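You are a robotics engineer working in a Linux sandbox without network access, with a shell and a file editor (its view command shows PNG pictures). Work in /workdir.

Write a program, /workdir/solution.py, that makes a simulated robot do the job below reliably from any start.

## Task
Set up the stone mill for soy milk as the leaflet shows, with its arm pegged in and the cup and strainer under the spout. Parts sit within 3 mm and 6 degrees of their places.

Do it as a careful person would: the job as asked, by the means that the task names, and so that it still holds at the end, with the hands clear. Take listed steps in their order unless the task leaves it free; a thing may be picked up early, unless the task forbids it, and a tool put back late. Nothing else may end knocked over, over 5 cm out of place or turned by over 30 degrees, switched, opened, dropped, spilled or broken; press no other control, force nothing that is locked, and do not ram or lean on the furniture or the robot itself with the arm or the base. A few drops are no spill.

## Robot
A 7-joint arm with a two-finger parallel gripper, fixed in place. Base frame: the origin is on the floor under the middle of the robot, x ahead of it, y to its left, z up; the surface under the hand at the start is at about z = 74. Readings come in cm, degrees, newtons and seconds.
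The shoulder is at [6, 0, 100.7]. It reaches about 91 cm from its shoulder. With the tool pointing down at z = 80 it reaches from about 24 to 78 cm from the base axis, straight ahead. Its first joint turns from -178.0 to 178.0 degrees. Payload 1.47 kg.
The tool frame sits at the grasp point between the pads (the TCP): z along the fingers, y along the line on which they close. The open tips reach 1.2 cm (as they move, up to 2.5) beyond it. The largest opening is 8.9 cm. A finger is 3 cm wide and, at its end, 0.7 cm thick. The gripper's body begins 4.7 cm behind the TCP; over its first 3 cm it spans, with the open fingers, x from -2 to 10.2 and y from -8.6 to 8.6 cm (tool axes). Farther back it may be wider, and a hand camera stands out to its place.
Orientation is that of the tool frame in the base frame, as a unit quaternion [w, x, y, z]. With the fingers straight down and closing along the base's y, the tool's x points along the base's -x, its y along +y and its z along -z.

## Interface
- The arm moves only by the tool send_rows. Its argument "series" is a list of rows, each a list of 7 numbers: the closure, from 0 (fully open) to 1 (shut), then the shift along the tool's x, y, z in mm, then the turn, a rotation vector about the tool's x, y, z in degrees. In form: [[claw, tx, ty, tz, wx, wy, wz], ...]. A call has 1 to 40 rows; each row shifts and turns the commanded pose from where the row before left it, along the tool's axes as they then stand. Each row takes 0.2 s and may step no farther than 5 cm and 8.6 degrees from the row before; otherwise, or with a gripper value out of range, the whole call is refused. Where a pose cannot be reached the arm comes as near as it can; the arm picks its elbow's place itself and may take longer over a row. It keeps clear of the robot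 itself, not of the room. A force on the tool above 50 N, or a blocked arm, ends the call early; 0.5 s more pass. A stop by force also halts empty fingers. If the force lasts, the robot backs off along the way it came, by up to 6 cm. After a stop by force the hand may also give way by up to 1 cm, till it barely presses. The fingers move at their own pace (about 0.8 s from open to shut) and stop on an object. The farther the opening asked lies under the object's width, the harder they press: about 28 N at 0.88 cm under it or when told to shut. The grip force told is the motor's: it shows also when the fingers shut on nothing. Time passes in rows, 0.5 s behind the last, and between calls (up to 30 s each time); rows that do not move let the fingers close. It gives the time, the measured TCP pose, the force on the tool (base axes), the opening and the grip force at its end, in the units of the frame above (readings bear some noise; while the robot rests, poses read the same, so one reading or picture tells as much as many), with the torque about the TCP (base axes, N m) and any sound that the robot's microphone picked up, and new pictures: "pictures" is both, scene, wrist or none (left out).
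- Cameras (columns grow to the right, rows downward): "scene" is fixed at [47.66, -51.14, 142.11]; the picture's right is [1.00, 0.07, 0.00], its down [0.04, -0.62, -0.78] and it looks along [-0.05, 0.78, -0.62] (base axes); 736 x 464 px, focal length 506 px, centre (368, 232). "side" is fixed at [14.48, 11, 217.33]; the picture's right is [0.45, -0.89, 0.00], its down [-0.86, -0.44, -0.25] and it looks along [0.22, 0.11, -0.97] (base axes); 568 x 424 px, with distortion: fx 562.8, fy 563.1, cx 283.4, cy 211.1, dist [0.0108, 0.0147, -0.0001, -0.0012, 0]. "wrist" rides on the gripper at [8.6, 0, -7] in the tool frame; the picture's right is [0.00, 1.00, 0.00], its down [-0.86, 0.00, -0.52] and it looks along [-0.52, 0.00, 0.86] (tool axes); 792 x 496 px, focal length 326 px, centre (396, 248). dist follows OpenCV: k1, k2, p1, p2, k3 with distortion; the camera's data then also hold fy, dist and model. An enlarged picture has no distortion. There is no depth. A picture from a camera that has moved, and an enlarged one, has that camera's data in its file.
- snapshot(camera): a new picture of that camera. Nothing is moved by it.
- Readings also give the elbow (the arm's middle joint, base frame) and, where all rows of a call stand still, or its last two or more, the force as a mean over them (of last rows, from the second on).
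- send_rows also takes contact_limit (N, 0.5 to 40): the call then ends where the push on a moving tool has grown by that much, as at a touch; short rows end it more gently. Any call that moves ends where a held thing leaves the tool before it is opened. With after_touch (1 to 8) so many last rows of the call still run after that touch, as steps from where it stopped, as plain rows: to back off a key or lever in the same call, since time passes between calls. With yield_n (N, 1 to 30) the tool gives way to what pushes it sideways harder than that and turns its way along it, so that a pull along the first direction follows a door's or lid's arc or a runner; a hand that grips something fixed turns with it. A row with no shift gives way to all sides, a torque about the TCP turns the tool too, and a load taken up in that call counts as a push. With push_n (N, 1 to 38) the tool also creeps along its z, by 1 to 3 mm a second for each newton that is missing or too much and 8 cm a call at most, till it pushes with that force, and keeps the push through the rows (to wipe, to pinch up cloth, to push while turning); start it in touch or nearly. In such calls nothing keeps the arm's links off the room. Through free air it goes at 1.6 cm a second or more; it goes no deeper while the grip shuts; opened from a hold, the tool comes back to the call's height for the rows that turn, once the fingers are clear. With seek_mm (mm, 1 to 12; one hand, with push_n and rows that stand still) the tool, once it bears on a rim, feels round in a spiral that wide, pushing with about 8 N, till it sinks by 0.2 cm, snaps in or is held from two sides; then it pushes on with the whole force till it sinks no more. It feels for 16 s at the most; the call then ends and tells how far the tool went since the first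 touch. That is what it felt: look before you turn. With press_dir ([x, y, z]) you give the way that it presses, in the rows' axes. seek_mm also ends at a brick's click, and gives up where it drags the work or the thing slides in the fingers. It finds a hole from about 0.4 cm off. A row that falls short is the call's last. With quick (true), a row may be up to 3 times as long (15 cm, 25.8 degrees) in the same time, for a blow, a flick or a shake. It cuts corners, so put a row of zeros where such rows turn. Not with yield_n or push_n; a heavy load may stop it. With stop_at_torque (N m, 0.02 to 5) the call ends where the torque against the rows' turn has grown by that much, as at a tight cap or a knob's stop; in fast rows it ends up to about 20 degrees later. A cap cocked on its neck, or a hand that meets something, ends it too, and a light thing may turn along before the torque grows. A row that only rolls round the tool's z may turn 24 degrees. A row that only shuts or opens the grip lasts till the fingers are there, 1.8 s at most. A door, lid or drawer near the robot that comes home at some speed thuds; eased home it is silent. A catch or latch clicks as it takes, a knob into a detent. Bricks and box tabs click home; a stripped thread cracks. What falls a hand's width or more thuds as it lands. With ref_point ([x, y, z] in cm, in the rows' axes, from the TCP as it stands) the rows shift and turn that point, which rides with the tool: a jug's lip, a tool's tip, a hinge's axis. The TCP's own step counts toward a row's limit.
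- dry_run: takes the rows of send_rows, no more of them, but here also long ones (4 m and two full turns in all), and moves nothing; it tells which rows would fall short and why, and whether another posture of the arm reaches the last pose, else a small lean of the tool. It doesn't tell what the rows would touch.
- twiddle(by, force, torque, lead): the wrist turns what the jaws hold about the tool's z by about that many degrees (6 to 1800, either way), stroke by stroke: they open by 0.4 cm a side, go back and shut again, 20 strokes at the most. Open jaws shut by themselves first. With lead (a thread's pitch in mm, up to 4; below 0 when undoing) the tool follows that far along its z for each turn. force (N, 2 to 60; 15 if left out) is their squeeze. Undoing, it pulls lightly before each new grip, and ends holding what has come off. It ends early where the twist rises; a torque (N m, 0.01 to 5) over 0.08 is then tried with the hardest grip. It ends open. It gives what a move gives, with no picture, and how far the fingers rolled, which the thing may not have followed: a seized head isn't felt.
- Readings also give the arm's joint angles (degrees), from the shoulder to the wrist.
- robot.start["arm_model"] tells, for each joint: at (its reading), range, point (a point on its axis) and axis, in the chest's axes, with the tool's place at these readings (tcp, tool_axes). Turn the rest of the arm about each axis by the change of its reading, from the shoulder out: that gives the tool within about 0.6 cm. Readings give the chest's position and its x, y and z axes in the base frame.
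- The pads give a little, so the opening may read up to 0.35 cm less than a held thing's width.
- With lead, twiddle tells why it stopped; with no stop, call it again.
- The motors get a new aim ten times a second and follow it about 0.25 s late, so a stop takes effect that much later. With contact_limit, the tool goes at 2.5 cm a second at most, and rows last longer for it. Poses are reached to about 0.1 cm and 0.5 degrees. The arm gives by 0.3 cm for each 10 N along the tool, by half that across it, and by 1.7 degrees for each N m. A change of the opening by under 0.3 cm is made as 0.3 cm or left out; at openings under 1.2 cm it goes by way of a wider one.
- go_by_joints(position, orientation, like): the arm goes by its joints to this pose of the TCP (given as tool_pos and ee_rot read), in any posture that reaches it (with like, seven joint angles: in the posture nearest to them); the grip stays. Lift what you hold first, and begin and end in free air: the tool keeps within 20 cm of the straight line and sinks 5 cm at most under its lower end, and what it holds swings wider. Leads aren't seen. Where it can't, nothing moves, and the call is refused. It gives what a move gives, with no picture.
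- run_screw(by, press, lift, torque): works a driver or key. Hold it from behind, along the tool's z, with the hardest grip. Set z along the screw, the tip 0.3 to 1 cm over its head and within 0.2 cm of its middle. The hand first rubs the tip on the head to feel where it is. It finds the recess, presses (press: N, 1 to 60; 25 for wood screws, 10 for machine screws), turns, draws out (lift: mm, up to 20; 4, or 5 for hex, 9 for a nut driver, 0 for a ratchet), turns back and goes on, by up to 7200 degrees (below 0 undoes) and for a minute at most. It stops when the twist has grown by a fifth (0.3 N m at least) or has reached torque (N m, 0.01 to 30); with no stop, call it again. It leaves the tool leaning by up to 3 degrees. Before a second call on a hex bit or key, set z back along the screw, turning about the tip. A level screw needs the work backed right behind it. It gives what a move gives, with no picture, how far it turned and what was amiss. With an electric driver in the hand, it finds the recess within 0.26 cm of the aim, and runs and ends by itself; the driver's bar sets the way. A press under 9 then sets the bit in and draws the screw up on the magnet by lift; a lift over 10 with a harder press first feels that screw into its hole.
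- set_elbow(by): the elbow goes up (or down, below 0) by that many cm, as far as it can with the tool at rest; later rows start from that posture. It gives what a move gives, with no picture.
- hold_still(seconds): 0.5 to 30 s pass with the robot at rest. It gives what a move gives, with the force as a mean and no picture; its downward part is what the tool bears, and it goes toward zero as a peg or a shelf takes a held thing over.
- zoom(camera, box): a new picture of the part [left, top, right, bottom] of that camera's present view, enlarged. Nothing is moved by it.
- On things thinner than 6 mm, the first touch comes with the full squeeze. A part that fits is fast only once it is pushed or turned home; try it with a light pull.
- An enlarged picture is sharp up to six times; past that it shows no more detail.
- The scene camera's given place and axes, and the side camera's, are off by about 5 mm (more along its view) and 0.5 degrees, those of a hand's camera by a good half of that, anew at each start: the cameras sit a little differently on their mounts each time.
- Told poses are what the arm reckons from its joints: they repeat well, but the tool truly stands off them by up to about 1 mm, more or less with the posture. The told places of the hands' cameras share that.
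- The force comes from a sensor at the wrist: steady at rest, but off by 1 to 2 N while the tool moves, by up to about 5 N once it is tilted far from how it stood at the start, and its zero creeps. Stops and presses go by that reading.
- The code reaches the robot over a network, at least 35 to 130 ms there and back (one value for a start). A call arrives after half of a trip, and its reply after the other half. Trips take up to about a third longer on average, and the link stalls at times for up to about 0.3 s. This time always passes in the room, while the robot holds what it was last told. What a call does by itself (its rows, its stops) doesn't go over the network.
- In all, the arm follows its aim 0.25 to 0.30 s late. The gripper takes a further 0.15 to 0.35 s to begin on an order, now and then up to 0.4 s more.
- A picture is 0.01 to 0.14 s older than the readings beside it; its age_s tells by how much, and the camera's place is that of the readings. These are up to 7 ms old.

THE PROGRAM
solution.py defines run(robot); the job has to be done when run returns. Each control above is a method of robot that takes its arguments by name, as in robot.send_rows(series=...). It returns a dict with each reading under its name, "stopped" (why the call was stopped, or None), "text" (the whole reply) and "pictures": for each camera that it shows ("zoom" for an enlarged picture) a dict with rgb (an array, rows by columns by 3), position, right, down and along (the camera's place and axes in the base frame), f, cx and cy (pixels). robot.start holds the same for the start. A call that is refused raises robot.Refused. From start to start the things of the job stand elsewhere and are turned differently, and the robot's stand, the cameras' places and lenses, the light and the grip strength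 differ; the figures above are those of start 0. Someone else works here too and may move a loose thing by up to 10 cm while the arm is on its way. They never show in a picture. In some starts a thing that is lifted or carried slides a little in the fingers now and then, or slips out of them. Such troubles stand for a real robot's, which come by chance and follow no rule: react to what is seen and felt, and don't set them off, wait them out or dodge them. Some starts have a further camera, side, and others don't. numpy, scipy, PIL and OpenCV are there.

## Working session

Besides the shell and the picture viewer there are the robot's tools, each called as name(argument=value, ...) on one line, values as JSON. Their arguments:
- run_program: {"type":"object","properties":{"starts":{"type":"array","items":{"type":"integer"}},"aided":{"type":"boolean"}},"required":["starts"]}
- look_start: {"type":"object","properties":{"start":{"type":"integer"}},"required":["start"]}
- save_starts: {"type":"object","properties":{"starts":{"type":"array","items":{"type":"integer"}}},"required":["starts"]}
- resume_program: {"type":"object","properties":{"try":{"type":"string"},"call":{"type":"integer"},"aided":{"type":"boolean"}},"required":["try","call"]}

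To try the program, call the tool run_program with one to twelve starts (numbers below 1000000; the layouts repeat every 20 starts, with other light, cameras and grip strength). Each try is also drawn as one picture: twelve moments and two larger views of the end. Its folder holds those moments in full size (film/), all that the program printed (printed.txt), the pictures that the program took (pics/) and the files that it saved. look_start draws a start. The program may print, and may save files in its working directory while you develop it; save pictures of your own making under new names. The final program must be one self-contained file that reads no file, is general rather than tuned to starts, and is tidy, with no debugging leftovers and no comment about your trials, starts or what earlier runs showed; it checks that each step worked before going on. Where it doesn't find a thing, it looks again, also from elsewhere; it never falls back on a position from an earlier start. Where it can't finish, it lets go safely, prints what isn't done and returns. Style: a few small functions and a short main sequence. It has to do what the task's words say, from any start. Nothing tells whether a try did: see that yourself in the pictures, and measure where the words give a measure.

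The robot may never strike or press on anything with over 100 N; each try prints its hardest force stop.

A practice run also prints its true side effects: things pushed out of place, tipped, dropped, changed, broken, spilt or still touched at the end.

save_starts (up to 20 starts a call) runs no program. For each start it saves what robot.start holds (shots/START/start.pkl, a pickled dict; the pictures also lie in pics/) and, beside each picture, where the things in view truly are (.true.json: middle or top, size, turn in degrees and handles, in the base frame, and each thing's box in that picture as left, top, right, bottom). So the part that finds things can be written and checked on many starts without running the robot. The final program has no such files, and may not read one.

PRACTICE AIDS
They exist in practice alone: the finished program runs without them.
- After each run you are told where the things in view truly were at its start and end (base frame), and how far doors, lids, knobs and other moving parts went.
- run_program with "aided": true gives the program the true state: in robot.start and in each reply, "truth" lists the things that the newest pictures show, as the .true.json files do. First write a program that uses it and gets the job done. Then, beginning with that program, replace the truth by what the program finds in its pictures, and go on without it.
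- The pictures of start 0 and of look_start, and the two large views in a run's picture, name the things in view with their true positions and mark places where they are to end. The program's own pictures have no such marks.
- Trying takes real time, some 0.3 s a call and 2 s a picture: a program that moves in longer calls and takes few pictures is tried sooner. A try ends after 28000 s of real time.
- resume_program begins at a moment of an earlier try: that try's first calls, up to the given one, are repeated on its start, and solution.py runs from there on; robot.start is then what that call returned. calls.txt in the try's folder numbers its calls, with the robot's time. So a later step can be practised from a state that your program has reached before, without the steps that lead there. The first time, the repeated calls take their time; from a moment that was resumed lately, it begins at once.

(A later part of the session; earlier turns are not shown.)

```bash
cd /workdir; sed -n '/===== arm/,$p' runs/033_start3004/log.txt | grep -v -E "glide True|plan " | cut -c1-200 | head -330
```

```text
  646 c129 ===== arm
  662 c136 seen arm True col 0.68 edge 0.80 [39.72 38.95 76.28] tilt 11.2 yaw -106.6 | truth[39.6 38.9 76.3] 11 -107.0
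  669 c136 take_hold arm
  676 c137  grip 4.2 -> 4.16 0.0 F [-0.2 0.2 0.2]
  680 c138  TRUTH MOVED arm [39.6, 38.9, 76.3] 11 -> [37.7, 41.3, 75.7] 0
  682 c140  seen arm False col -0.89 edge 0.06 [39.75 38.95 76.28] tilt 11.2 yaw -106.6 | truth[37.7 41.3 75.7] 0 -97.0
  682 c140  TROUBLE it has moved
  682 c140 recover arm
  682 c140  survey_mill
  693 c146   swing off: from [34 2 -9 95 -18 85 25] asked [17 3 -2 90 -11 88 59] got [28 3 -14 90 -11 88 59] 
  707 c153   seen basin True col 0.80 edge 0.58 [54.78 4.50 79.89] tilt 0.0 yaw -100.5 | truth[54.6 4.5 79.9] 0 -101.0
  711 c153   seen stone True col 0.85 edge 0.60 [55.50 8.74 88.27] tilt 0.1 yaw 167.9 | truth[55.4 8.7 88.3] 0 169.0
  711 c153   seated stone True [0.14 1.68]  [0.06 0.06 -0.11]
  716 c154 swing off: from [-24 -9 -3 109 24 87 147] asked [15 2 -1 110 9 72 124] got [-4 2 17 110 9 72 124] 
  748 c160 find arm 1.61 [37.8 41.4 75.6]
  748 c160 seen arm True col 0.78 edge 0.79 [37.79 41.39 75.60] tilt 0.2 yaw -96.4 | truth[37.7 41.3 75.7] 0 -97.0
  776 c167 seen arm True col 0.75 edge 0.83 [37.78 41.39 75.64] tilt 0.2 yaw -96.4 | truth[37.7 41.3 75.7] 0 -97.0
  779 c167 take_hold arm
  784 c168  grip 4.2 -> 4.16 0.0 F [0.3 0.7 -0.1]
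  792 c173  seen arm True col 0.84 edge 0.87 [37.82 41.36 75.65] tilt 0.1 yaw -96.3 | truth[37.7 41.3 75.7] 0 -97.0
  799 c177  grip 0 -> 2.6 27.7 F [0.0 0.3 0.0]
  799 c177  draw_out
  799 c177 insert arm
  807 c180  ! send_rows | wrist_force: [0.2, 0.3, 0.0] | stopped in row 4: the held thing left the tool; the commanded pose is now t |
  808 c181  TROUBLE it has slipped out
  808 c181 recover arm
  808 c181  search arm
  808 c181   survey_parts
  836 c189    find arm 1.56 [37.7 41.3 75.7]
  862 c197   seen arm True col 0.72 edge 0.83 [37.69 41.33 75.75] tilt 179.9 yaw -117.8 | truth[37.6 41.3 75.7] 0 -118.0
  862 c197  survey_mill
  885 c210   seen basin True col 0.79 edge 0.59 [54.75 4.49 79.89] tilt 0.0 yaw -100.6 | truth[54.6 4.5 79.9] 0 -101.0
  885 c210   seen stone True col 0.85 edge 0.59 [55.49 8.73 88.29] tilt 0.2 yaw 168.1 | truth[55.4 8.7 88.3] 0 169.0
  886 c210   seated stone True [0.14 1.48]  [0.08 0.07 -0.09]
  886 c210  survey_parts
  889 c211   swing off: from [-24 -9 -2 109 24 87 147] asked [12 1 -2 96 9 89 142] got [-6 1 16 96 9 89 142] 
  913 c220   find arm 1.56 [37.7 41.3 75.8]
  918 c220   find handle 1.48 [43.7 27.5 78.6]
  925 c220   find peg 1.71 [35.3 31.0 75.8]
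  972 c229 find arm 1.42 [37.7 41.3 75.6]
  972 c229 seen arm True col 0.88 edge 0.59 [37.69 41.34 75.54] tilt 2.1 yaw -117.1 | truth[37.6 41.3 75.7] 0 -118.0
  980 c229 take_hold arm
  988 c230  grip 4.2 -> 4.24 0.1 F [0.2 0.0 0.1]
  993 c235  seen arm True col 0.85 edge 0.74 [37.62 41.36 75.56] tilt 2.1 yaw -117.4 | truth[37.6 41.3 75.7] 0 -118.0
  998 c239  grip 0 -> 2.6 28.2 F [0.3 0.1 0.3]
  998 c239  draw_out
  998 c239 insert arm
 1004 c242  ! send_rows | wrist_force: [0.1, -0.5, -0.2] | stopped in row 8: the held thing left the tool; the commanded pose is now t |
 1005 c243  TROUBLE it has slipped out
 1005 c243 recover arm
 1005 c243  search arm
 1005 c243   survey_parts
 1031 c254    find arm 1.57 [38.9 38.1 76.1]
 1054 c263   seen arm True col 0.86 edge 0.68 [39.00 38.11 76.06] tilt 90.0 yaw -168.0 | truth[38.9 38.0 76.2] 90 -168.0
 1054 c263  survey_mill
 1074 c277   seen basin True col 0.80 edge 0.57 [54.77 4.50 79.88] tilt 0.1 yaw -100.7 | truth[54.6 4.5 79.9] 0 -101.0
 1075 c277   seen stone True col 0.85 edge 0.57 [55.51 8.74 88.26] tilt 0.3 yaw 167.9 | truth[55.4 8.7 88.3] 0 169.0
 1075 c277   seated stone True [0.14 1.67]  [0.06 0.05 -0.12]
 1075 c277  survey_parts
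 1099 c286   find arm 1.50 [39.0 38.1 76.2]
 1112 c286   find handle 1.60 [43.6 27.6 78.7]
 1118 c286   find peg 1.71 [35.3 31.0 75.7]
 1139 c293 seen arm True col 0.63 edge 0.74 [38.97 38.10 76.13] tilt 89.8 yaw -167.9 | truth[38.9 38.0 76.2] 90 -168.0
 1158 c293 park arm
 1218 c293  take_hold arm
 1235 c294   grip 2.9 -> 2.89 0.0 F [0.9 0.0 0.1]
 1242 c300   seen arm True col 0.93 edge 0.74 [38.97 38.08 76.15] tilt 90.2 yaw -167.8 | truth[38.9 38.0 76.2] 90 -168.0
 1247 c304   grip 0 -> 1.33 27.8 F [0.9 -0.3 0.2]
 1247 c304   draw_out
 1247 c304  set_down
 1266 c309   swing off: from [43 15 -7 100 4 67 -97] asked [24 22 2 89 1 71 -47] got [38 23 -16 88 8 72 -52] HELD
 1271 c310   swing off: from [38 23 -16 88 8 72 -52] asked [13 29 1 78 1 75 2] got [34 32 -28 78 16 76 -7] HELD
 1277 c311   swing off: from [34 32 -28 78 16 76 -7] asked [2 37 -0 67 0 79 50] got [26 42 -39 66 25 83 38] HELD
 1283 c312   swing off: from [26 42 -39 66 25 83 38] asked [-8 44 -1 56 0 83 99] got [13 51 -46 55 33 88 85] HELD
 1289 c313   swing off: from [13 51 -46 55 33 88 85] asked [-19 51 -3 46 0 86 147] got [-2 59 -50 43 39 93 134] HELD
 1297 c314   swing off: from [-2 59 -50 43 39 93 134] asked [-19 55 -2 63 0 65 148] got [6 66 -51 61 45 74 129] HELD
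 1300 c316   seen arm True col 0.88 edge 0.81 [69.85 -23.86 77.37] tilt 90.6 yaw -167.7 | truth[69.8 -23.8 77.3] 91 -168.0
 1300 c316   held moved [0.2 -0.3 -0.5] [-0.1 0.3 -0.3] w 1.33
 1310 c318   ! send_rows contact_limit | wrist_force: [1.1, -0.3, 0.4] | stopped in row 19: the force on the tool changed by as much as was asked; t |
 1311 c319   glide False miss [-0.3 -0.5 3.4] [0.3 0.1 0.3] F [0.8 -0.1 0.2]
 1313 c320   grip 2.9 -> 2.83 0.0 F [0.4 0.0 0.0]
 1333 c332 seen arm True col 0.93 edge 0.79 [69.82 -23.78 75.24] tilt 90.0 yaw -167.7 | truth[69.7 -23.7 75.2] 90 -168.0
 1340 c332 park arm
 1400 c332  take_hold arm
 1415 c333   grip 2.9 -> 2.83 0.1 F [0.8 0.1 -0.3]
 1419 c336   seen arm True col 0.92 edge 0.75 [69.83 -23.71 75.23] tilt 90.0 yaw -167.7 | truth[69.7 -23.7 75.2] 90 -168.0
 1423 c340   grip 0 -> 1.33 27.5 F [1.1 0.1 -0.3]
 1423 c340   draw_out
 1423 c340  set_down
 1452 c347   seen arm True col 0.88 edge 0.66 [60.47 30.18 77.11] tilt 89.8 yaw -167.2 | truth[60.3 30.1 77.0] 90 -168.0
 1452 c347   held moved [0.5 -0.4 2.0] [0.1 2.0 -0.3] w 1.33
 1461 c349   ! send_rows contact_limit | wrist_force: [0.5, 0.0, 0.2] | stopped in row 18: the force on the tool changed by as much as was asked; t |
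 1463 c350   glide False miss [-0.3 -0.4 4.3] [-0.2 -0.1 -0.1] F [0.3 -0.3 0.2]
 1465 c351   grip 2.9 -> 2.91 0.2 F [0.3 -0.1 0.1]
 1480 c359 seen arm True col 0.94 edge 0.72 [60.26 30.11 75.13] tilt 90.1 yaw -167.7 | truth[60.1 30.1 75.2] 90 -168.0
 1489 c359 park arm
 1533 c359  take_hold arm
 1554 c360   grip 2.9 -> 2.91 0.1 F [0.9 0.4 -0.5]
 1558 c363   seen arm True col 0.92 edge 0.71 [60.23 30.09 75.16] tilt 90.1 yaw -167.7 | truth[60.1 30.1 75.2] 90 -168.0
 1565 c367   grip 0 -> 1.33 28.0 F [0.7 0.0 -0.3]
 1565 c367   draw_out
 1565 c367  set_down
 1600 c374   seen arm True col 0.87 edge 0.73 [69.95 -29.74 77.03] tilt 90.6 yaw -167.2 | truth[69.8 -29.8 77.0] 91 -168.0
 1600 c374   held moved [-0.1 -0.4 3.2] [0.2 0.8 -0.3] w 1.33
 1610 c376   ! send_rows contact_limit | wrist_force: [0.4, 0.2, 0.3] | stopped in row 20: the force on the tool changed by as much as was asked; t |
 1611 c377   glide False miss [-0.0 0.1 3.8] [0.0 -0.2 0.2] F [0.6 0.2 0.1]
 1612 c378   grip 2.9 -> 2.96 0.0 F [0.5 0.1 -0.4]
 1627 c389 seen arm True col 0.93 edge 0.67 [69.82 -29.87 75.22] tilt 89.3 yaw -167.3 | truth[69.7 -29.8 75.2] 90 -168.0
 1636 c389 park arm
 1683 c389  take_hold arm
 1698 c390   grip 2.9 -> 2.96 0.0 F [0.8 0.0 -0.1]
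 1705 c396   seen arm True col 0.92 edge 0.70 [69.82 -29.81 75.24] tilt 89.4 yaw -167.5 | truth[69.7 -29.8 75.2] 90 -168.0
 1710 c400   grip 0 -> 1.33 28.4 F [0.8 -0.1 -0.1]
 1710 c400   draw_out
 1710 c400  set_down
 1737 c407   seen arm True col 0.89 edge 0.76 [63.45 30.09 77.37] tilt 89.5 yaw -167.0 | truth[63.3 30.0 77.3] 90 -167.0
 1737 c407   held moved [-0.4 -0.5 -0.3] [-0.2 -0.2 -0.2] w 1.33
 1744 c409   ! send_rows contact_limit | wrist_force: [0.8, -0.1, 0.2] | stopped in row 20: the force on the tool changed by as much as was asked; t |
 1746 c410   glide False miss [0.7 -0.7 3.7] [-0.2 0.1 -0.1] F [0.8 -0.1 -0.2]
 1747 c411   grip 2.9 -> 2.96 0.0 F [0.9 -0.1 0.0]
 1761 c421 seen arm True col 0.94 edge 0.65 [63.30 30.07 75.19] tilt 90.2 yaw -166.6 | truth[63.2 30.1 75.2] 90 -167.0
 1770 c421 park arm
 1806 c421  take_hold arm
 1824 c422   grip 2.9 -> 2.96 0.1 F [0.8 0.0 -0.2]
 1831 c428   seen arm True col 0.92 edge 0.74 [63.31 30.07 75.20] tilt 90.2 yaw -166.8 | truth[63.2 30.1 75.2] 90 -167.0
 1836 c432   grip 0 -> 1.33 28.1 F [0.7 0.2 -0.2]
 1836 c432   draw_out
 1836 c432  set_down
 1866 c439   seen arm True col 0.88 edge 0.70 [69.97 -26.77 77.32] tilt 90.4 yaw -166.7 | truth[69.8 -26.8 77.3] 90 -167.0
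 1866 c439   held moved [0.0 -0.3 -0.2] [0.0 0.1 -0.3] w 1.33
 1876 c441   ! send_rows contact_limit | wrist_force: [0.8, -0.1, 0.5] | stopped in row 19: the force on the tool changed by as much as was asked; t |
 1878 c442   glide False miss [0.1 0.2 3.2] [0.1 0.1 -0.0] F [0.5 0.0 0.1]
 1879 c443   grip 2.9 -> 2.91 0.1 F [0.5 -0.1 0.1]
 1894 c452 seen arm True col 0.93 edge 0.73 [69.75 -26.79 75.21] tilt 90.4 yaw -166.5 | truth[69.6 -26.8 75.2] 90 -167.0
 1901 c452 park arm
 1936 c452  take_hold arm
 1952 c453   grip 2.9 -> 2.91 0.1 F [0.6 -0.1 0.0]
 1957 c457   seen arm True col 0.90 edge 0.74 [69.78 -26.77 75.21] tilt 89.6 yaw -166.6 | truth[69.6 -26.8 75.2] 90 -167.0
 1963 c461   grip 0 -> 1.33 27.7 F [0.8 0.2 0.2]
 1963 c461   draw_out
 1963 c461  set_down
 1972 c465   seen arm True col 0.89 edge 0.76 [69.95 -38.74 77.30] tilt 89.2 yaw -166.3 | truth[69.8 -38.8 77.3] 90 -167.0
 1972 c465   held moved [-0.2 -0.3 -0.2] [0.1 0.0 -0.5] w 1.33
 1980 c467   ! send_rows contact_limit | wrist_force: [0.3, -0.1, 1.1] | stopped in row 21: the force on the tool changed by as much as was asked; t |
 1982 c468   glide False miss [1.0 -0.6 3.2] [0.1 0.1 -0.1] F [0.1 0.0 0.8]
 1983 c469   grip 2.9 -> 2.91 0.1 F [0.5 0.1 0.0]
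 1997 c479 seen arm True col 0.90 edge 0.75 [70.10 -38.77 75.28] tilt 89.4 yaw -166.6 | truth[69.9 -38.8 75.2] 90 -167.0
 2005 c479 park arm
 2040 c479  take_hold arm
 2059 c480   grip 2.9 -> 2.91 0.0 F [0.5 -0.1 0.0]
 2064 c484   seen arm True col 0.92 edge 0.69 [70.07 -38.78 75.29] tilt 90.6 yaw -166.6 | truth[69.9 -38.8 75.2] 90 -167.0
 2069 c488   grip 0 -> 1.33 27.4 F [0.3 0.1 0.2]
 2069 c488   draw_out
 2069 c488  set_down
 2078 c490   swing off: from [-33 70 0 40 9 63 -50] asked [-34 70 1 7 7 94 -46] got [-34 52 0 41 8 79 -48] HELD
 2106 c495   seen arm True col 0.85 edge 0.70 [63.44 30.09 77.31] tilt 91.2 yaw -166.1 | truth[63.3 30.0 77.1] 91 -166.0
 2106 c495   held moved [0.2 -0.3 -0.1] [-0.1 -0.2 -0.4] w 1.33
 2114 c497   ! send_rows contact_limit | wrist_force: [0.7, 0.0, 0.9] | stopped in row 19: the force on the tool changed by as much as was asked; t |
 2115 c498   glide False miss [0.0 -0.6 4.8] [0.0 0.1 -0.0] F [0.4 0.4 0.3]
 2116 c499   grip 2.9 -> 2.91 0.1 F [0.5 0.4 0.2]
 2130 c509 seen arm True col 0.94 edge 0.70 [63.39 30.14 75.11] tilt 89.8 yaw -166.5 | truth[63.2 30.1 75.2] 90 -167.0
 2139 c509 park arm
 2179 c509  take_hold arm
 2196 c510   grip 2.9 -> 2.91 0.0 F [0.4 0.2 0.2]
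 2201 c514   seen arm True col 0.91 edge 0.72 [63.36 30.15 75.14] tilt 89.8 yaw -166.5 | truth[63.2 30.1 75.2] 90 -167.0
 2206 c518   grip 0 -> 1.33 28.0 F [0.8 0.3 0.6]
 2206 c518   draw_out
 2206 c518  set_down
 2214 c521   ! send_rows | wrist_force: [0.6, -0.3, 0.1] | heard: thud | stopped in row 8: the held thing left the tool; the commanded pose is now t |
 2215 c522   TROUBLE it has slipped out
 2215 c522 recover arm
 2215 c522  search arm
 2215 c522   survey_parts
 2239 c531    find arm 1.45 [66.2 31.5 74.7]
 2259 c539   seen arm True col 0.93 edge 0.73 [66.28 31.50 74.73] tilt 0.3 yaw 157.7 | truth[66.1 31.5 74.7] 180 157.0
 2259 c539  survey_mill
 2283 c552   swing off: from [1 4 8 93 -5 87 31] asked [35 1 0 99 -25 82 -9] got [15 1 21 99 -26 82 -9] 
 2287 c554   seen basin True col 0.63 edge 0.57 [54.77 4.48 79.89] tilt 0.1 yaw -100.5 | truth[54.6 4.5 79.9] 0 -101.0
 2288 c554   seen stone True col 0.64 edge 0.57 [55.49 8.72 88.27] tilt 0.4 yaw 170.9 | truth[55.4 8.7 88.3] 0 169.0
 2288 c554   seated stone True [0.15 1.34]  [0.07 0.08 -0.11]
 2288 c554  survey_parts
 2317 c562   find arm 1.43 [66.3 31.6 74.8]
 2321 c562   find handle 1.58 [43.6 27.6 78.6]
 2327 c562   find peg 1.48 [35.3 30.9 75.5]
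 2362 c573 seen arm True col 0.92 edge 0.74 [66.24 31.46 74.69] tilt 0.1 yaw 157.8 | truth[66.1 31.5 74.7] 180 157.0
 2365 c573 take_hold arm
 2370 c574  grip 4.2 -> 4.16 0.0 F [0.9 0.2 0.2]
 2375 c578  seen arm True col 0.89 edge 0.86 [66.28 31.54 74.70] tilt 0.1 yaw 157.7 | truth[66.1 31.5 74.7] 180 157.0
 2380 c582  grip 0 -> 2.6 28.0 F [1.1 0.5 1.8]
 2380 c582  draw_out
 2380 c582 insert arm
 2401 c589  seen arm True col 0.88 edge 0.88 [44.70 10.48 87.83] tilt 10.3 yaw 171.0 | truth[44.5 10.4 87.8] 170 171.0
 2401 c589  held moved [-0.4 -0.5 0.9] [-0.2 0.1 -0.1] w 2.6
 2404 c591  seat moved [0.0 0.0 0.0]mm[0.0 0.0 0.0]
 2408 c594  seen arm True col 0.88 edge 0.90 [45.29 10.37 87.66] tilt 9.6 yaw 171.1 | truth[45.1 10.3 87.6] 171 171.0
 2408 c594  held moved [-0.1 -0.0 0.2] [0.1 -0.3 -0.1] w 2.6
 2408 c594  slide_in
 2414 c596   ! send_rows contact_limit | wrist_force: [0.5, 0.3, 0.0] | stopped in row 12: the force on the tool changed by as much as was asked; t |
 2416 c597   glide False miss [-2.0 0.1 -0.8] [-0.2 0.1 -0.2] F [0.6 0.2 0.1]
 2419 c598   ! send_rows contact_limit | wrist_force: [0.1, 0.3, 0.4] | stopped in row 7: the force on the tool changed by as much as was asked; th |
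 2421 c599   glide False miss [-0.0 -0.3 3.1] [-0.2 -0.0 -0.2] F [0.3 0.2 0.4]
 2434 c601   ! send_rows contact_limit | wrist_force: [-3.9, 0.8, 2.3] | stopped in row 7: the force on the tool changed by as much as was asked; th |
 2436 c602   glide False miss [-5.6 0.4 -5.3] [-0.2 -2.8 0.2] F [-4.5 0.3 2.3]
 2445 c606  seen arm True col 0.89 edge 0.90 [44.72 10.45 88.05] tilt 10.4 yaw 170.6 | truth[44.5 10.4 88.1] 169 170.0
 2445 c606  held moved [-0.2 0.0 -0.2] [0.1 0.5 0.1] w 2.6
 2448 c608  seen stone True col 0.00 edge 0.53 [55.41 8.68 88.27] tilt 0.4 yaw 170.9 | truth[55.6 8.8 88.3] 0 169.0
 2448 c608  seat moved [0.7 0.5 -0.0]mm[-0.0 -0.0 0.0]
 2453 c611  seen arm True col 0.88 edge 0.92 [45.30 10.32 87.62] tilt 10.4 yaw 170.7 | truth[45.1 10.3 87.6] 170 170.0
 2453 c611  held moved [0.0 -0.0 -0.1] [0.1 0.2 0.0] w 2.6
 2453 c611  slide_in
 2468 c614   ! send_rows contact_limit | wrist_force: [1.0, 0.4, 0.1] | stopped in row 14: the force on the tool changed by as much as was asked; t |
 2470 c615   glide False miss [-0.4 -0.1 0.8] [0.2 0.1 0.3] F [0.9 0.4 0.2]
 2476 c616   ! send_rows contact_limit | wrist_force: [0.2, 0.2, -0.2] | stopped in row 11: the force on the tool changed by as much as was asked; t |
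 2479 c617   glide False miss [-0.5 -0.0 -0.4] [0.0 -0.3 -0.1] F [-1.3 1.2 0.2]
 2484 c618   ! send_rows contact_limit | wrist_force: [-0.5, 0.2, 1.0] | stopped in row 7: the force on the tool changed by as much as was asked; th |
 2487 c619   glide False miss [-5.3 0.7 -6.2] [-1.0 -3.4 -0.3] F [-3.4 0.1 1.5]
 2495 c623  seen arm True col 0.86 edge 0.71 [44.59 10.37 87.98] tilt 10.1 yaw 170.6 | truth[44.4 10.3 88.1] 168 170.0
 2495 c623  held moved [-0.1 -0.0 -0.2] [0.2 0.3 0.0] w 2.6
 2498 c625  seat moved [0.0 0.0 0.0]mm[0.0 0.0 0.0]
 2502 c628  seen arm True col 0.89 edge 0.74 [45.38 10.25 87.70] tilt 10.6 yaw 170.6 | truth[45.2 10.2 87.8] 168 170.0
 2503 c628  held moved [-0.0 0.0 -0.1] [0.2 0.4 0.1] w 2.6
 2503 c628  slide_in
 2525 c633   ! send_rows contact_limit | wrist_force: [0.5, 0.4, 0.1] | stopped in row 6: the force on the tool changed by as much as was asked; th |
 2527 c634   glide False miss [-5.4 1.6 -5.8] [-0.6 -3.3 -0.3] F [-2.0 0.8 1.6]
 2532 c636  TROUBLE it does not go in
 2532 c636 recover arm
 2532 c636  set_down
 2552 c643   seen arm True col 0.88 edge 0.88 [66.42 31.50 76.88] tilt 2.9 yaw 157.7 | truth[66.2 31.4 76.9] 177 157.0
 2552 c643   held moved [0.0 -0.0 -2.1] [-0.3 2.7 -0.1] w 2.6
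 2562 c645   ! send_rows contact_limit | wrist_force: [0.9, 0.1, 0.8] | stopped in row 19: the force on the tool changed by as much as was asked; t |
 2564 c646   glide False miss [-0.3 -0.0 3.9] [0.1 -0.1 0.0] F [0.7 0.0 0.6]
 2565 c647   grip 4.2 -> 4.24 0.1 F [0.8 -0.1 0.4]
 2566 c648  survey_mill
 2586 c662   seen basin True col 0.77 edge 0.57 [54.78 4.49 79.89] tilt 0.0 yaw -100.6 | truth[54.6 4.5 79.9] 0 -101.0
 2587 c662   seen stone True col 0.85 edge 0.59 [55.73 8.75 88.27] tilt 0.1 yaw 169.1 | truth[55.6 8.8 88.3] 0 170.0
 2587 c662   seated stone True [0.19 0.47]  [-0.16 0.00 -0.11]
 2587 c662  survey_parts
 2606 c669   find arm 1.06 [66.1 32.2 75.6]
 2615 c669   find handle 1.49 [43.6 27.7 78.7]
 2621 c669   find peg 1.71 [35.3 31.0 75.7]
 2655 c676 seen arm True col 0.91 edge 0.77 [66.23 31.52 74.67] tilt 0.6 yaw 157.7 | truth[66.1 31.5 74.7] 180 157.0
 2660 c676 take_hold arm
 2669 c677  grip 4.2 -> 4.24 0.0 F [1.5 -0.1 0.5]
 2678 c683  seen arm True col 0.88 edge 0.80 [66.20 31.51 74.67] tilt 0.6 yaw 157.8 | truth[66.1 31.5 74.7] 180 157.0
 2686 c687  grip 0 -> 2.6 28.0 F [1.4 -0.1 0.4]
 2686 c687  draw_out
 2686 c687 insert arm
 2715 c694  seen arm True col 0.91 edge 0.86 [44.99 10.84 88.06] tilt 9.7 yaw 170.1 | truth[44.9 10.8 88.0] 170 170.0
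 2715 c694  held moved [0.3 0.0 -0.8] [-0.1 0.3 -0.8] w 2.6
 2719 c696  seen stone True col 0.70 edge 0.80 [55.77 8.81 88.31] tilt 0.1 yaw 169.1 | truth[55.6 8.8 88.3] 0 170.0
 2719 c696  seat moved [-0.3 -0.6 0.3]mm[-0.0 0.0 0.4]
 2725 c699  seen arm True col 0.90 edge 0.87 [45.70 10.68 87.67] tilt 10.3 yaw 169.6 | truth[45.7 10.7 87.6] 170 169.0
 2725 c699  held moved [0.2 0.0 -0.2] [-0.1 0.0 -0.0] w 2.6
 2725 c699  slide_in
 2733 c701   ! send_rows contact_limit | wrist_force: [0.7, 0.1, 0.2] | stopped in row 12: the force on the tool changed by as much as was asked; t |
 2736 c702   glide False miss [-3.2 1.0 0.6] [0.2 0.3 0.2] F [0.6 0.1 -0.1]
 2745 c703   ! send_rows contact_limit | wrist_force: [1.2, -0.2, 0.1] | stopped in row 15: the force on the tool changed by as much as was asked; t |
 2747 c704   glide False miss [0.4 1.0 1.1] [0.0 -0.0 -0.3] F [1.2 -0.1 0.1]
 2789 c708   ! send_rows contact_limit | wrist_force: [-0.4, -0.2, -0.4] | stopped in row 11: the force on the tool changed by as much as was asked; t |
 2792 c709   glide False miss [-1.7 0.9 -0.2] [-0.2 0.2 0.2] F [0.0 -0.2 -0.5]
 2792 c709  square_up
 2797 c711  grip 4.2 -> 4.24 0.1 F [1.2 -0.1 0.3]
 2798 c712 TROUBLE the arm could not be put in place
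 2798 c712 end 1644.5 cpu 719 MB 279
```

View /workdir/runs/033_start3004/film.png

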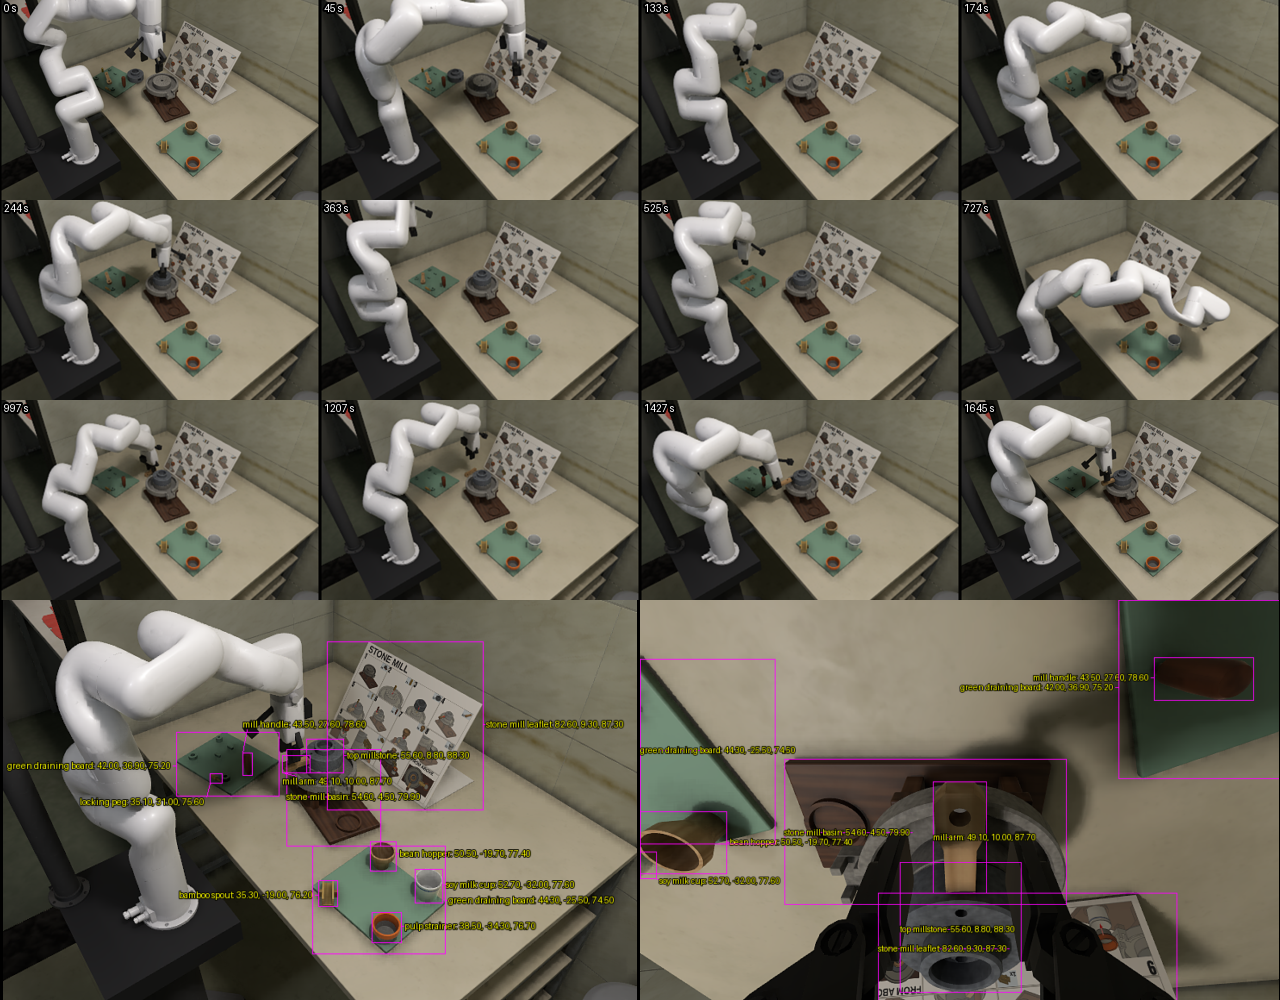

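```bash
cd /workdir; grep -E "c(293|332|359) " runs/033_start3004/log.txt | cut -c1-160; cat src/f_plan.py; grep -n '"arm"' -A6 src/b_models.py | head -60
```

```text
 1139 c293 seen arm True col 0.63 edge 0.74 [38.97 38.10 76.13] tilt 89.8 yaw -167.9 | truth[38.9 38.0 76.2] 90 -168.0
 1154 c293 plan arm 2 30.00
 1158 c293 plan arm 1 1.40 g 0.70 w 1.3 gap 0.8 tilt 3 beta 90 at [5.77 1.89 -0.00]
 1158 c293 park arm
 1164 c293  plan arm 2 30.00
 1167 c293  plan arm 2 30.00
 1169 c293  plan arm 2 2.23 g 0.70 w 1.3 gap 0.8 tilt 3 beta 90 at [5.77 1.89 -0.00]
 1176 c293  plan arm 2 30.00
 1178 c293  plan arm 2 30.00
 1180 c293  plan arm 2 30.00
 1182 c293  plan arm 2 2.61 g 1.16 w 1.3 gap 0.8 tilt 3 beta 90 at [5.77 1.89 -0.00]
 1188 c293  plan arm 2 30.00
 1193 c293  plan arm 2 30.00
 1197 c293  plan arm 2 30.00
 1203 c293  plan arm 2 3.10 g 1.16 w 1.3 gap 0.8 tilt 3 beta 90 at [5.77 -1.89 0.00]
 1218 c293  plan arm 2 30.00
 1218 c293  take_hold arm
 1333 c332 seen arm True col 0.93 edge 0.79 [69.82 -23.78 75.24] tilt 90.0 yaw -167.7 | truth[69.7 -23.7 75.2] 90 -168.0
 1339 c332 plan arm 2 30.00
 1340 c332 plan arm 1 1.22 g 0.57 w 1.3 gap 0.8 tilt 3 beta 90 at [5.12 1.60 -0.00]
 1340 c332 park arm
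 1342 c332  plan arm 2 30.00
 1344 c332  plan arm 2 30.00
 1347 c332  plan arm 2 3.11 g 1.02 w 1.3 gap 0.8 tilt 3 beta 90 at [4.48 1.89 -0.00]
 1357 c332  plan arm 2 30.00
 1360 c332  plan arm 2 30.00
 1362 c332  plan arm 2 30.00
 1364 c332  plan arm 2 2.13 g 1.02 w 1.3 gap 0.8 tilt 3 beta 90 at [4.48 1.89 -0.00]
 1372 c332  plan arm 2 30.00
 1373 c332  plan arm 2 30.00
 1377 c332  plan arm 2 30.00
 1383 c332  plan arm 2 2.22 g 1.02 w 1.3 gap 0.8 tilt 3 beta 90 at [4.48 1.89 -0.00]
 1400 c332  plan arm 2 30.00
 1400 c332  take_hold arm
 1480 c359 seen arm True col 0.94 edge 0.72 [60.26 30.11 75.13] tilt 90.1 yaw -167.7 | truth[60.1 30.1 75.2] 90 -168.0
 1488 c359 plan arm 2 30.00
 1489 c359 plan arm 1 1.50 g 1.03 w 1.3 gap 0.8 tilt 12 beta 90 at [5.01 -2.05 0.00]
 1489 c359 park arm
 1491 c359  plan arm 2 30.00
 1494 c359  plan arm 2 30.00
 1496 c359  plan arm 2 3.05 g 1.02 w 1.3 gap 0.8 tilt 3 beta 90 at [4.48 -1.89 0.00]
 1504 c359  plan arm 2 30.00
 1506 c359  plan arm 2 30.00
 1509 c359  plan arm 2 30.00
 1511 c359  plan arm 2 2.53 g 1.03 w 1.3 gap 0.8 tilt 12 beta 90 at [5.01 2.05 -0.00]
 1519 c359  plan arm 2 30.00
 1521 c359  plan arm 2 30.00
 1523 c359  plan arm 2 30.00
 1526 c359  plan arm 2 2.79 g 1.02 w 1.3 gap 0.8 tilt 3 beta 90 at [4.48 1.89 -0.00]
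 1533 c359  plan arm 2 30.00
 1533 c359  take_hold arm


# ---------------------------------------------------------------- planning

Grasp = namedtuple("Grasp", "cost tool width gap", defaults=[0.8])


class Relief:
    """The heights of everything in the room, with the walls behind the table and at its left end, where tools hang."""
    CELL, CORNER = 0.15, np.array([-75, -100])

    def __init__(self, table, bodies, floor=TABLE):
        self.table, self.back, self.walled, self.grown = table, inverse(table), bool(bodies), {}
        self.heights = np.full((1100, 1000), floor, np.float32)
        for body in bodies:
            points = apply(body.pose, np.vstack([body.shape.skin, body.shape.creases])[:, :3])
            np.maximum.at(self.heights, self.cells(points), points[:, 2])

    def cells(self, points):
        flat = (points @ self.back[:2, :3].T + (self.back[:2, 3] - self.CORNER)) / self.CELL
        return tuple(np.clip(flat[..., k].astype(np.int32), 0, self.heights.shape[k] - 1) for k in (0, 1))

    def top(self, points, margin):
        """The height of the highest thing within the margin of each point."""
        if margin not in self.grown:
            size = 2 * round(margin / self.CELL) + 1
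            kernel = cv2.getStructuringElement(cv2.MORPH_ELLIPSE if 0.3 < margin < 3 else cv2.MORPH_RECT, (size, size))
            self.grown[margin] = heights = cv2.dilate(self.heights, kernel)
            if self.walled:
                # Close work keeps farther from the walls than the ways to it must, so that it can be got to.
                inset = np.interp(margin, (0.6, 1, 2.5, 20), (4.5, 3.2, 3.2, 23))
                left, rear = self.cells(apply(self.table, (inset - TABLE_SIZE[0] / 2, TABLE_SIZE[1] / 2 - inset, 0)))
                heights[:left], heights[:, rear:] = 300, 300
        return self.grown[margin][self.cells(points)]

    def rise(self, points, margin):
        """How far each set of points must rise to keep the margin."""
        return (self.top(points, margin) - points[..., 2]).max(-1) + 0.8 * margin

    def hand_rise(self, tools, width, limit, margins=(0.13, 0.6)):
        """How far each tool pose must rise to keep the margins of fingers and hand, exact up to the limit."""
        rise = np.full(len(tools), -np.inf)
        for stride in 9, 1:
            for points, margin in zip(hand_points(round(min(width, 8.8), 1)), margins):
                fair = rise <= limit
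                if fair.any():
                    rise[fair] = np.maximum(rise[fair], self.rise(apply(tools[fair], points[::stride]), margin))
        return rise


def pinches(shape, turned):
    """The ways in which the pads can take the shape with the tool turned like this."""
    turned = pose(shape.centre * abs(turned[:3, 1])) @ turned
    x, y, z, _, facing, _ = moved(inverse(turned), shape.skin).T
    pace, found = max(0.25, shape.radius / 10), []
    for middle in spread([x.min() - 1], [x.max() + 1], 1.3 * pace)[:, 0]:
        for tip in np.arange(z.min() + 0.45, min(z.min() + 5, z.max() + 0.7), 0.6 * pace):
            half = abs(y[(abs(x - middle) < 1.7) & (z < tip + 0.1)]).max(initial=0)
            touch = (abs(x - middle) < 1.45) & (tip - 3.5 < z) & (z < tip - 0.2) & (y < 0.05 - half) & (facing < -0.97)
            if touch.sum() > 2 and half < 3.8:
                centre = np.array([x[touch].mean(), 0, z[touch].mean()])
                extent = np.hypot(np.ptp(x[touch]), np.ptp(z[touch])) + shape.step
                lever = np.linalg.norm(apply(turned, centre) - shape.centre)
                inset = min(1.5 - abs(centre[0] - middle), tip - 0.15 - centre[2])
                cost = 1 / extent + 0.1 * lever + 0.2 / inset + 0.05 * abs(tip - 1.3 - centre[2])
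                found.append(Grasp(cost, turned @ shift(middle, 0, tip - tip_reach(2 * half)), round(2 * half, 1)))
    return found


@lru_cache(None)
def grasps(name):
    """The grasps of a part, as tool poses in its frame, in groups of one orientation."""
    def weighed(grasp):
        # The camera should look towards the end that goes in first, at the part's origin, rather than stand over it.
        # The spout is taken by its ends only to right it.
        by_ends = name == "spout" and grasp.width > 5
        return grasp._replace(cost=grasp.cost + 0.08 * max(inverse(grasp.tool)[0, 3], 0) + 3 * by_ends)

    leans = [turn(Y, 180 + lean) for lean in range(-165 if name in ("arm", "spout") else 0, 181, 15)]
    crosswise = {"arm": ON_EDGE @ leans, "spout": turn(Z, 90) @ leans}.get(name, [ON_EDGE] * (name in PINS))
    groups = [sorted(pinches(SHAPES[name], turned), key=lambda grasp: grasp.cost) for turned in (*leans, *crosswise)]
    return [[weighed(grasp._replace(tool=spin @ grasp.tool @ roll)) for grasp in group] for group in groups if group
            for roll in (np.eye(4), turn(Z, 180)) for spin in (SPINS if name == "stone" else SPINS[:1])]


def stance_costs(arm, near, relief, tools):
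    """The posture for each tool pose and its cost, which is infinite if the arm can't work there."""
    tilt = np.degrees(np.arccos(np.clip(-tools[:, 2, 2], -1, 1)))
    postures, costs, fair = np.zeros((len(tools), 7)), np.full(len(tools), np.inf), tilt < 95
    if fair.any():
        postures[fair], costs[fair] = arm.reach(tools[fair], near)
        costs[relief.rise(arm.links(postures), 7.5) > 0] = np.inf
    return postures, costs + 0.008 * tilt + np.maximum(-tools[:, 2, 0], 0)


class Site:
    """The equivalent poses in which a part lies or is to lie; the hand may let it fall, or need room to approach."""

    def __init__(self, poses, shape, table, others, fall=0.0, approach=()):
        self.poses, self.fall, self.stops, self.relief = poses, fall, (np.eye(4), *approach), Relief(table, others)
        self.checks = [(self.relief, np.eye(4), 0), (self.relief, np.eye(4), 2),
                       (Relief(table, [Body(shape, poses[0])]), np.eye(4), 2)]
        self.checks += [(self.relief, offset, 0) for offset in approach]

    def stances(self, arm, near, tool):
        """The cost of the arm's posture at each of the poses, or on the approach if that is worse."""
        return np.max([stance_costs(arm, near, self.relief, offset @ self.poses @ tool)[1] for offset in self.stops], 0)

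    def rise(self, tools, grasp):
        """How far the hand must stay above the tool poses to shut and open there."""
        rise = np.zeros(len(tools))
        for relief, offset, gaps in self.checks:
            fair = rise <= self.fall
            if fair.any():
                width = grasp.width + gaps * grasp.gap
                rise[fair] = np.maximum(rise[fair], relief.hand_rise(offset @ tools[fair], width, self.fall))
        return rise

    def costs(self, grasp, among):
        """The cost of the lack of room for the hand, at the poses that are among the given ones."""
        tools, rise = self.poses @ grasp.tool, np.full(len(self.poses), np.inf)
        rise[among] = self.rise(tools[among], grasp)
        fair = rise <= self.fall
        tight = self.relief.hand_rise(tools[fair], grasp.width + 2 * grasp.gap, 1.2, (0.45, 1.5))
        rise[fair], rise[~fair] = rise[fair] + 0.5 * np.clip(tight, 0, 1.2), np.inf
        return rise


def plan_grasp(name, sites, arm, near, noise):
    """The cheapest grasp that serves at all the sites: its cost, itself, and the pose picked at each site."""
    groups = [([site.stances(arm, near, group[0].tool) + noise(len(site.poses)) for site in sites], group)
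              for group in grasps(name) if all((site.poses @ group[0].tool)[:, 2, 2].min() < 0.08 for site in sites)]
    best = 30, None, None
    for stances, group in sorted(groups, key=lambda pair: sum(map(min, pair[0]))):
        for grasp in group + [grasp._replace(cost=grasp.cost + 0.5, gap=0.45) for grasp in group]:
            total, picked = grasp.cost + sum(map(min, stances)), []
            for site, stance in zip(sites, stances):
                if total < best[0]:
                    costs = stance - stance.min()
                    costs += site.costs(grasp, total + costs < best[0])
                    total += costs.min()
                    picked.append(site.poses[costs.argmin()])
            if total < best[0]:
                tools = [offset @ T @ grasp.tool
                         for site, T in zip(sites, picked) for offset in (shift(z=4), *site.stops)]
                if np.isinf(arm.reach(np.array(tools), near)[1]).any():
                    break
                best = total, grasp, picked
    return best
116:    "arm": arm_shape(),
117-    "spout": spout_shape(),
118-    "pivot": turned_shape([(0, 0), (0.45, 0), (0.6, 0.15), (0.6, 2.65), (0.45, 2.8), (0, 2.8)], "brass", 0.1),
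119-    "peg": turned_shape([(0, 0), (0.16, 0), (0.3, 0.3), (0.3, 2), (0.62, 2), (0.62, 4.3), (0.45, 4.5), (0, 4.5)],
120-                        "bamboo", 0.1),
121-    "handle": turned_shape([(0, 0), (0.33, 0), (0.49, 0.18), (0.49, 1.3), (0.92, 1.3), (1.1, 4.2), (1.1, 6.6),
122-                            (0.9, 7.1), (0.5, 7.295), (0, 7.3)], "red", 0.12),
--
139:    "arm": Seat("stone", shift(1.85, 0, 2.085), 2.85, 0),
140-    "peg": Seat("stone", shift(3.75, 0, 1.6), 2, 0.5),
141:    "handle": Seat("arm", shift(8.2, 0, -0.645), 1.3, 0),
142-    "hopper": Seat("stone", shift(z=3.55), 1.55, 0),
143-    "cup": Seat("basin", shift(13.8, 0, 1.6), 0.7, 0),
144-    "strainer": Seat("cup", shift(z=2.98), 2.2, 0),
145-    "spout": Seat("basin", shift(9.05, 0, 9.1), 1.33, 0.3),
146-}
147:HOMES = {"rack": ("pivot", "stone", "arm", "peg", "handle"), "mat": ("hopper", "cup", "strainer", "spout")}
148:COVERS = {"pivot": "stone", "stone": "arm", "cup": "strainer"}
149-PINS = "pivot", "peg", "handle"
150-ROUND = *PINS, "hopper", "cup", "strainer"
151-SPINS = np.array([turn(Z, degrees) for degrees in range(0, 360, 15)])
152-SYMMETRIES = dict.fromkeys(SEATS, SPINS) | {
153-    "pivot": np.vstack([SPINS, SPINS @ shift(z=2.8) @ turn(X, 180)]),
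154:    "arm": np.array([np.eye(4), turn(X, 180)]), "stone": SPINS[:1], "spout": SPINS[:1]}
```

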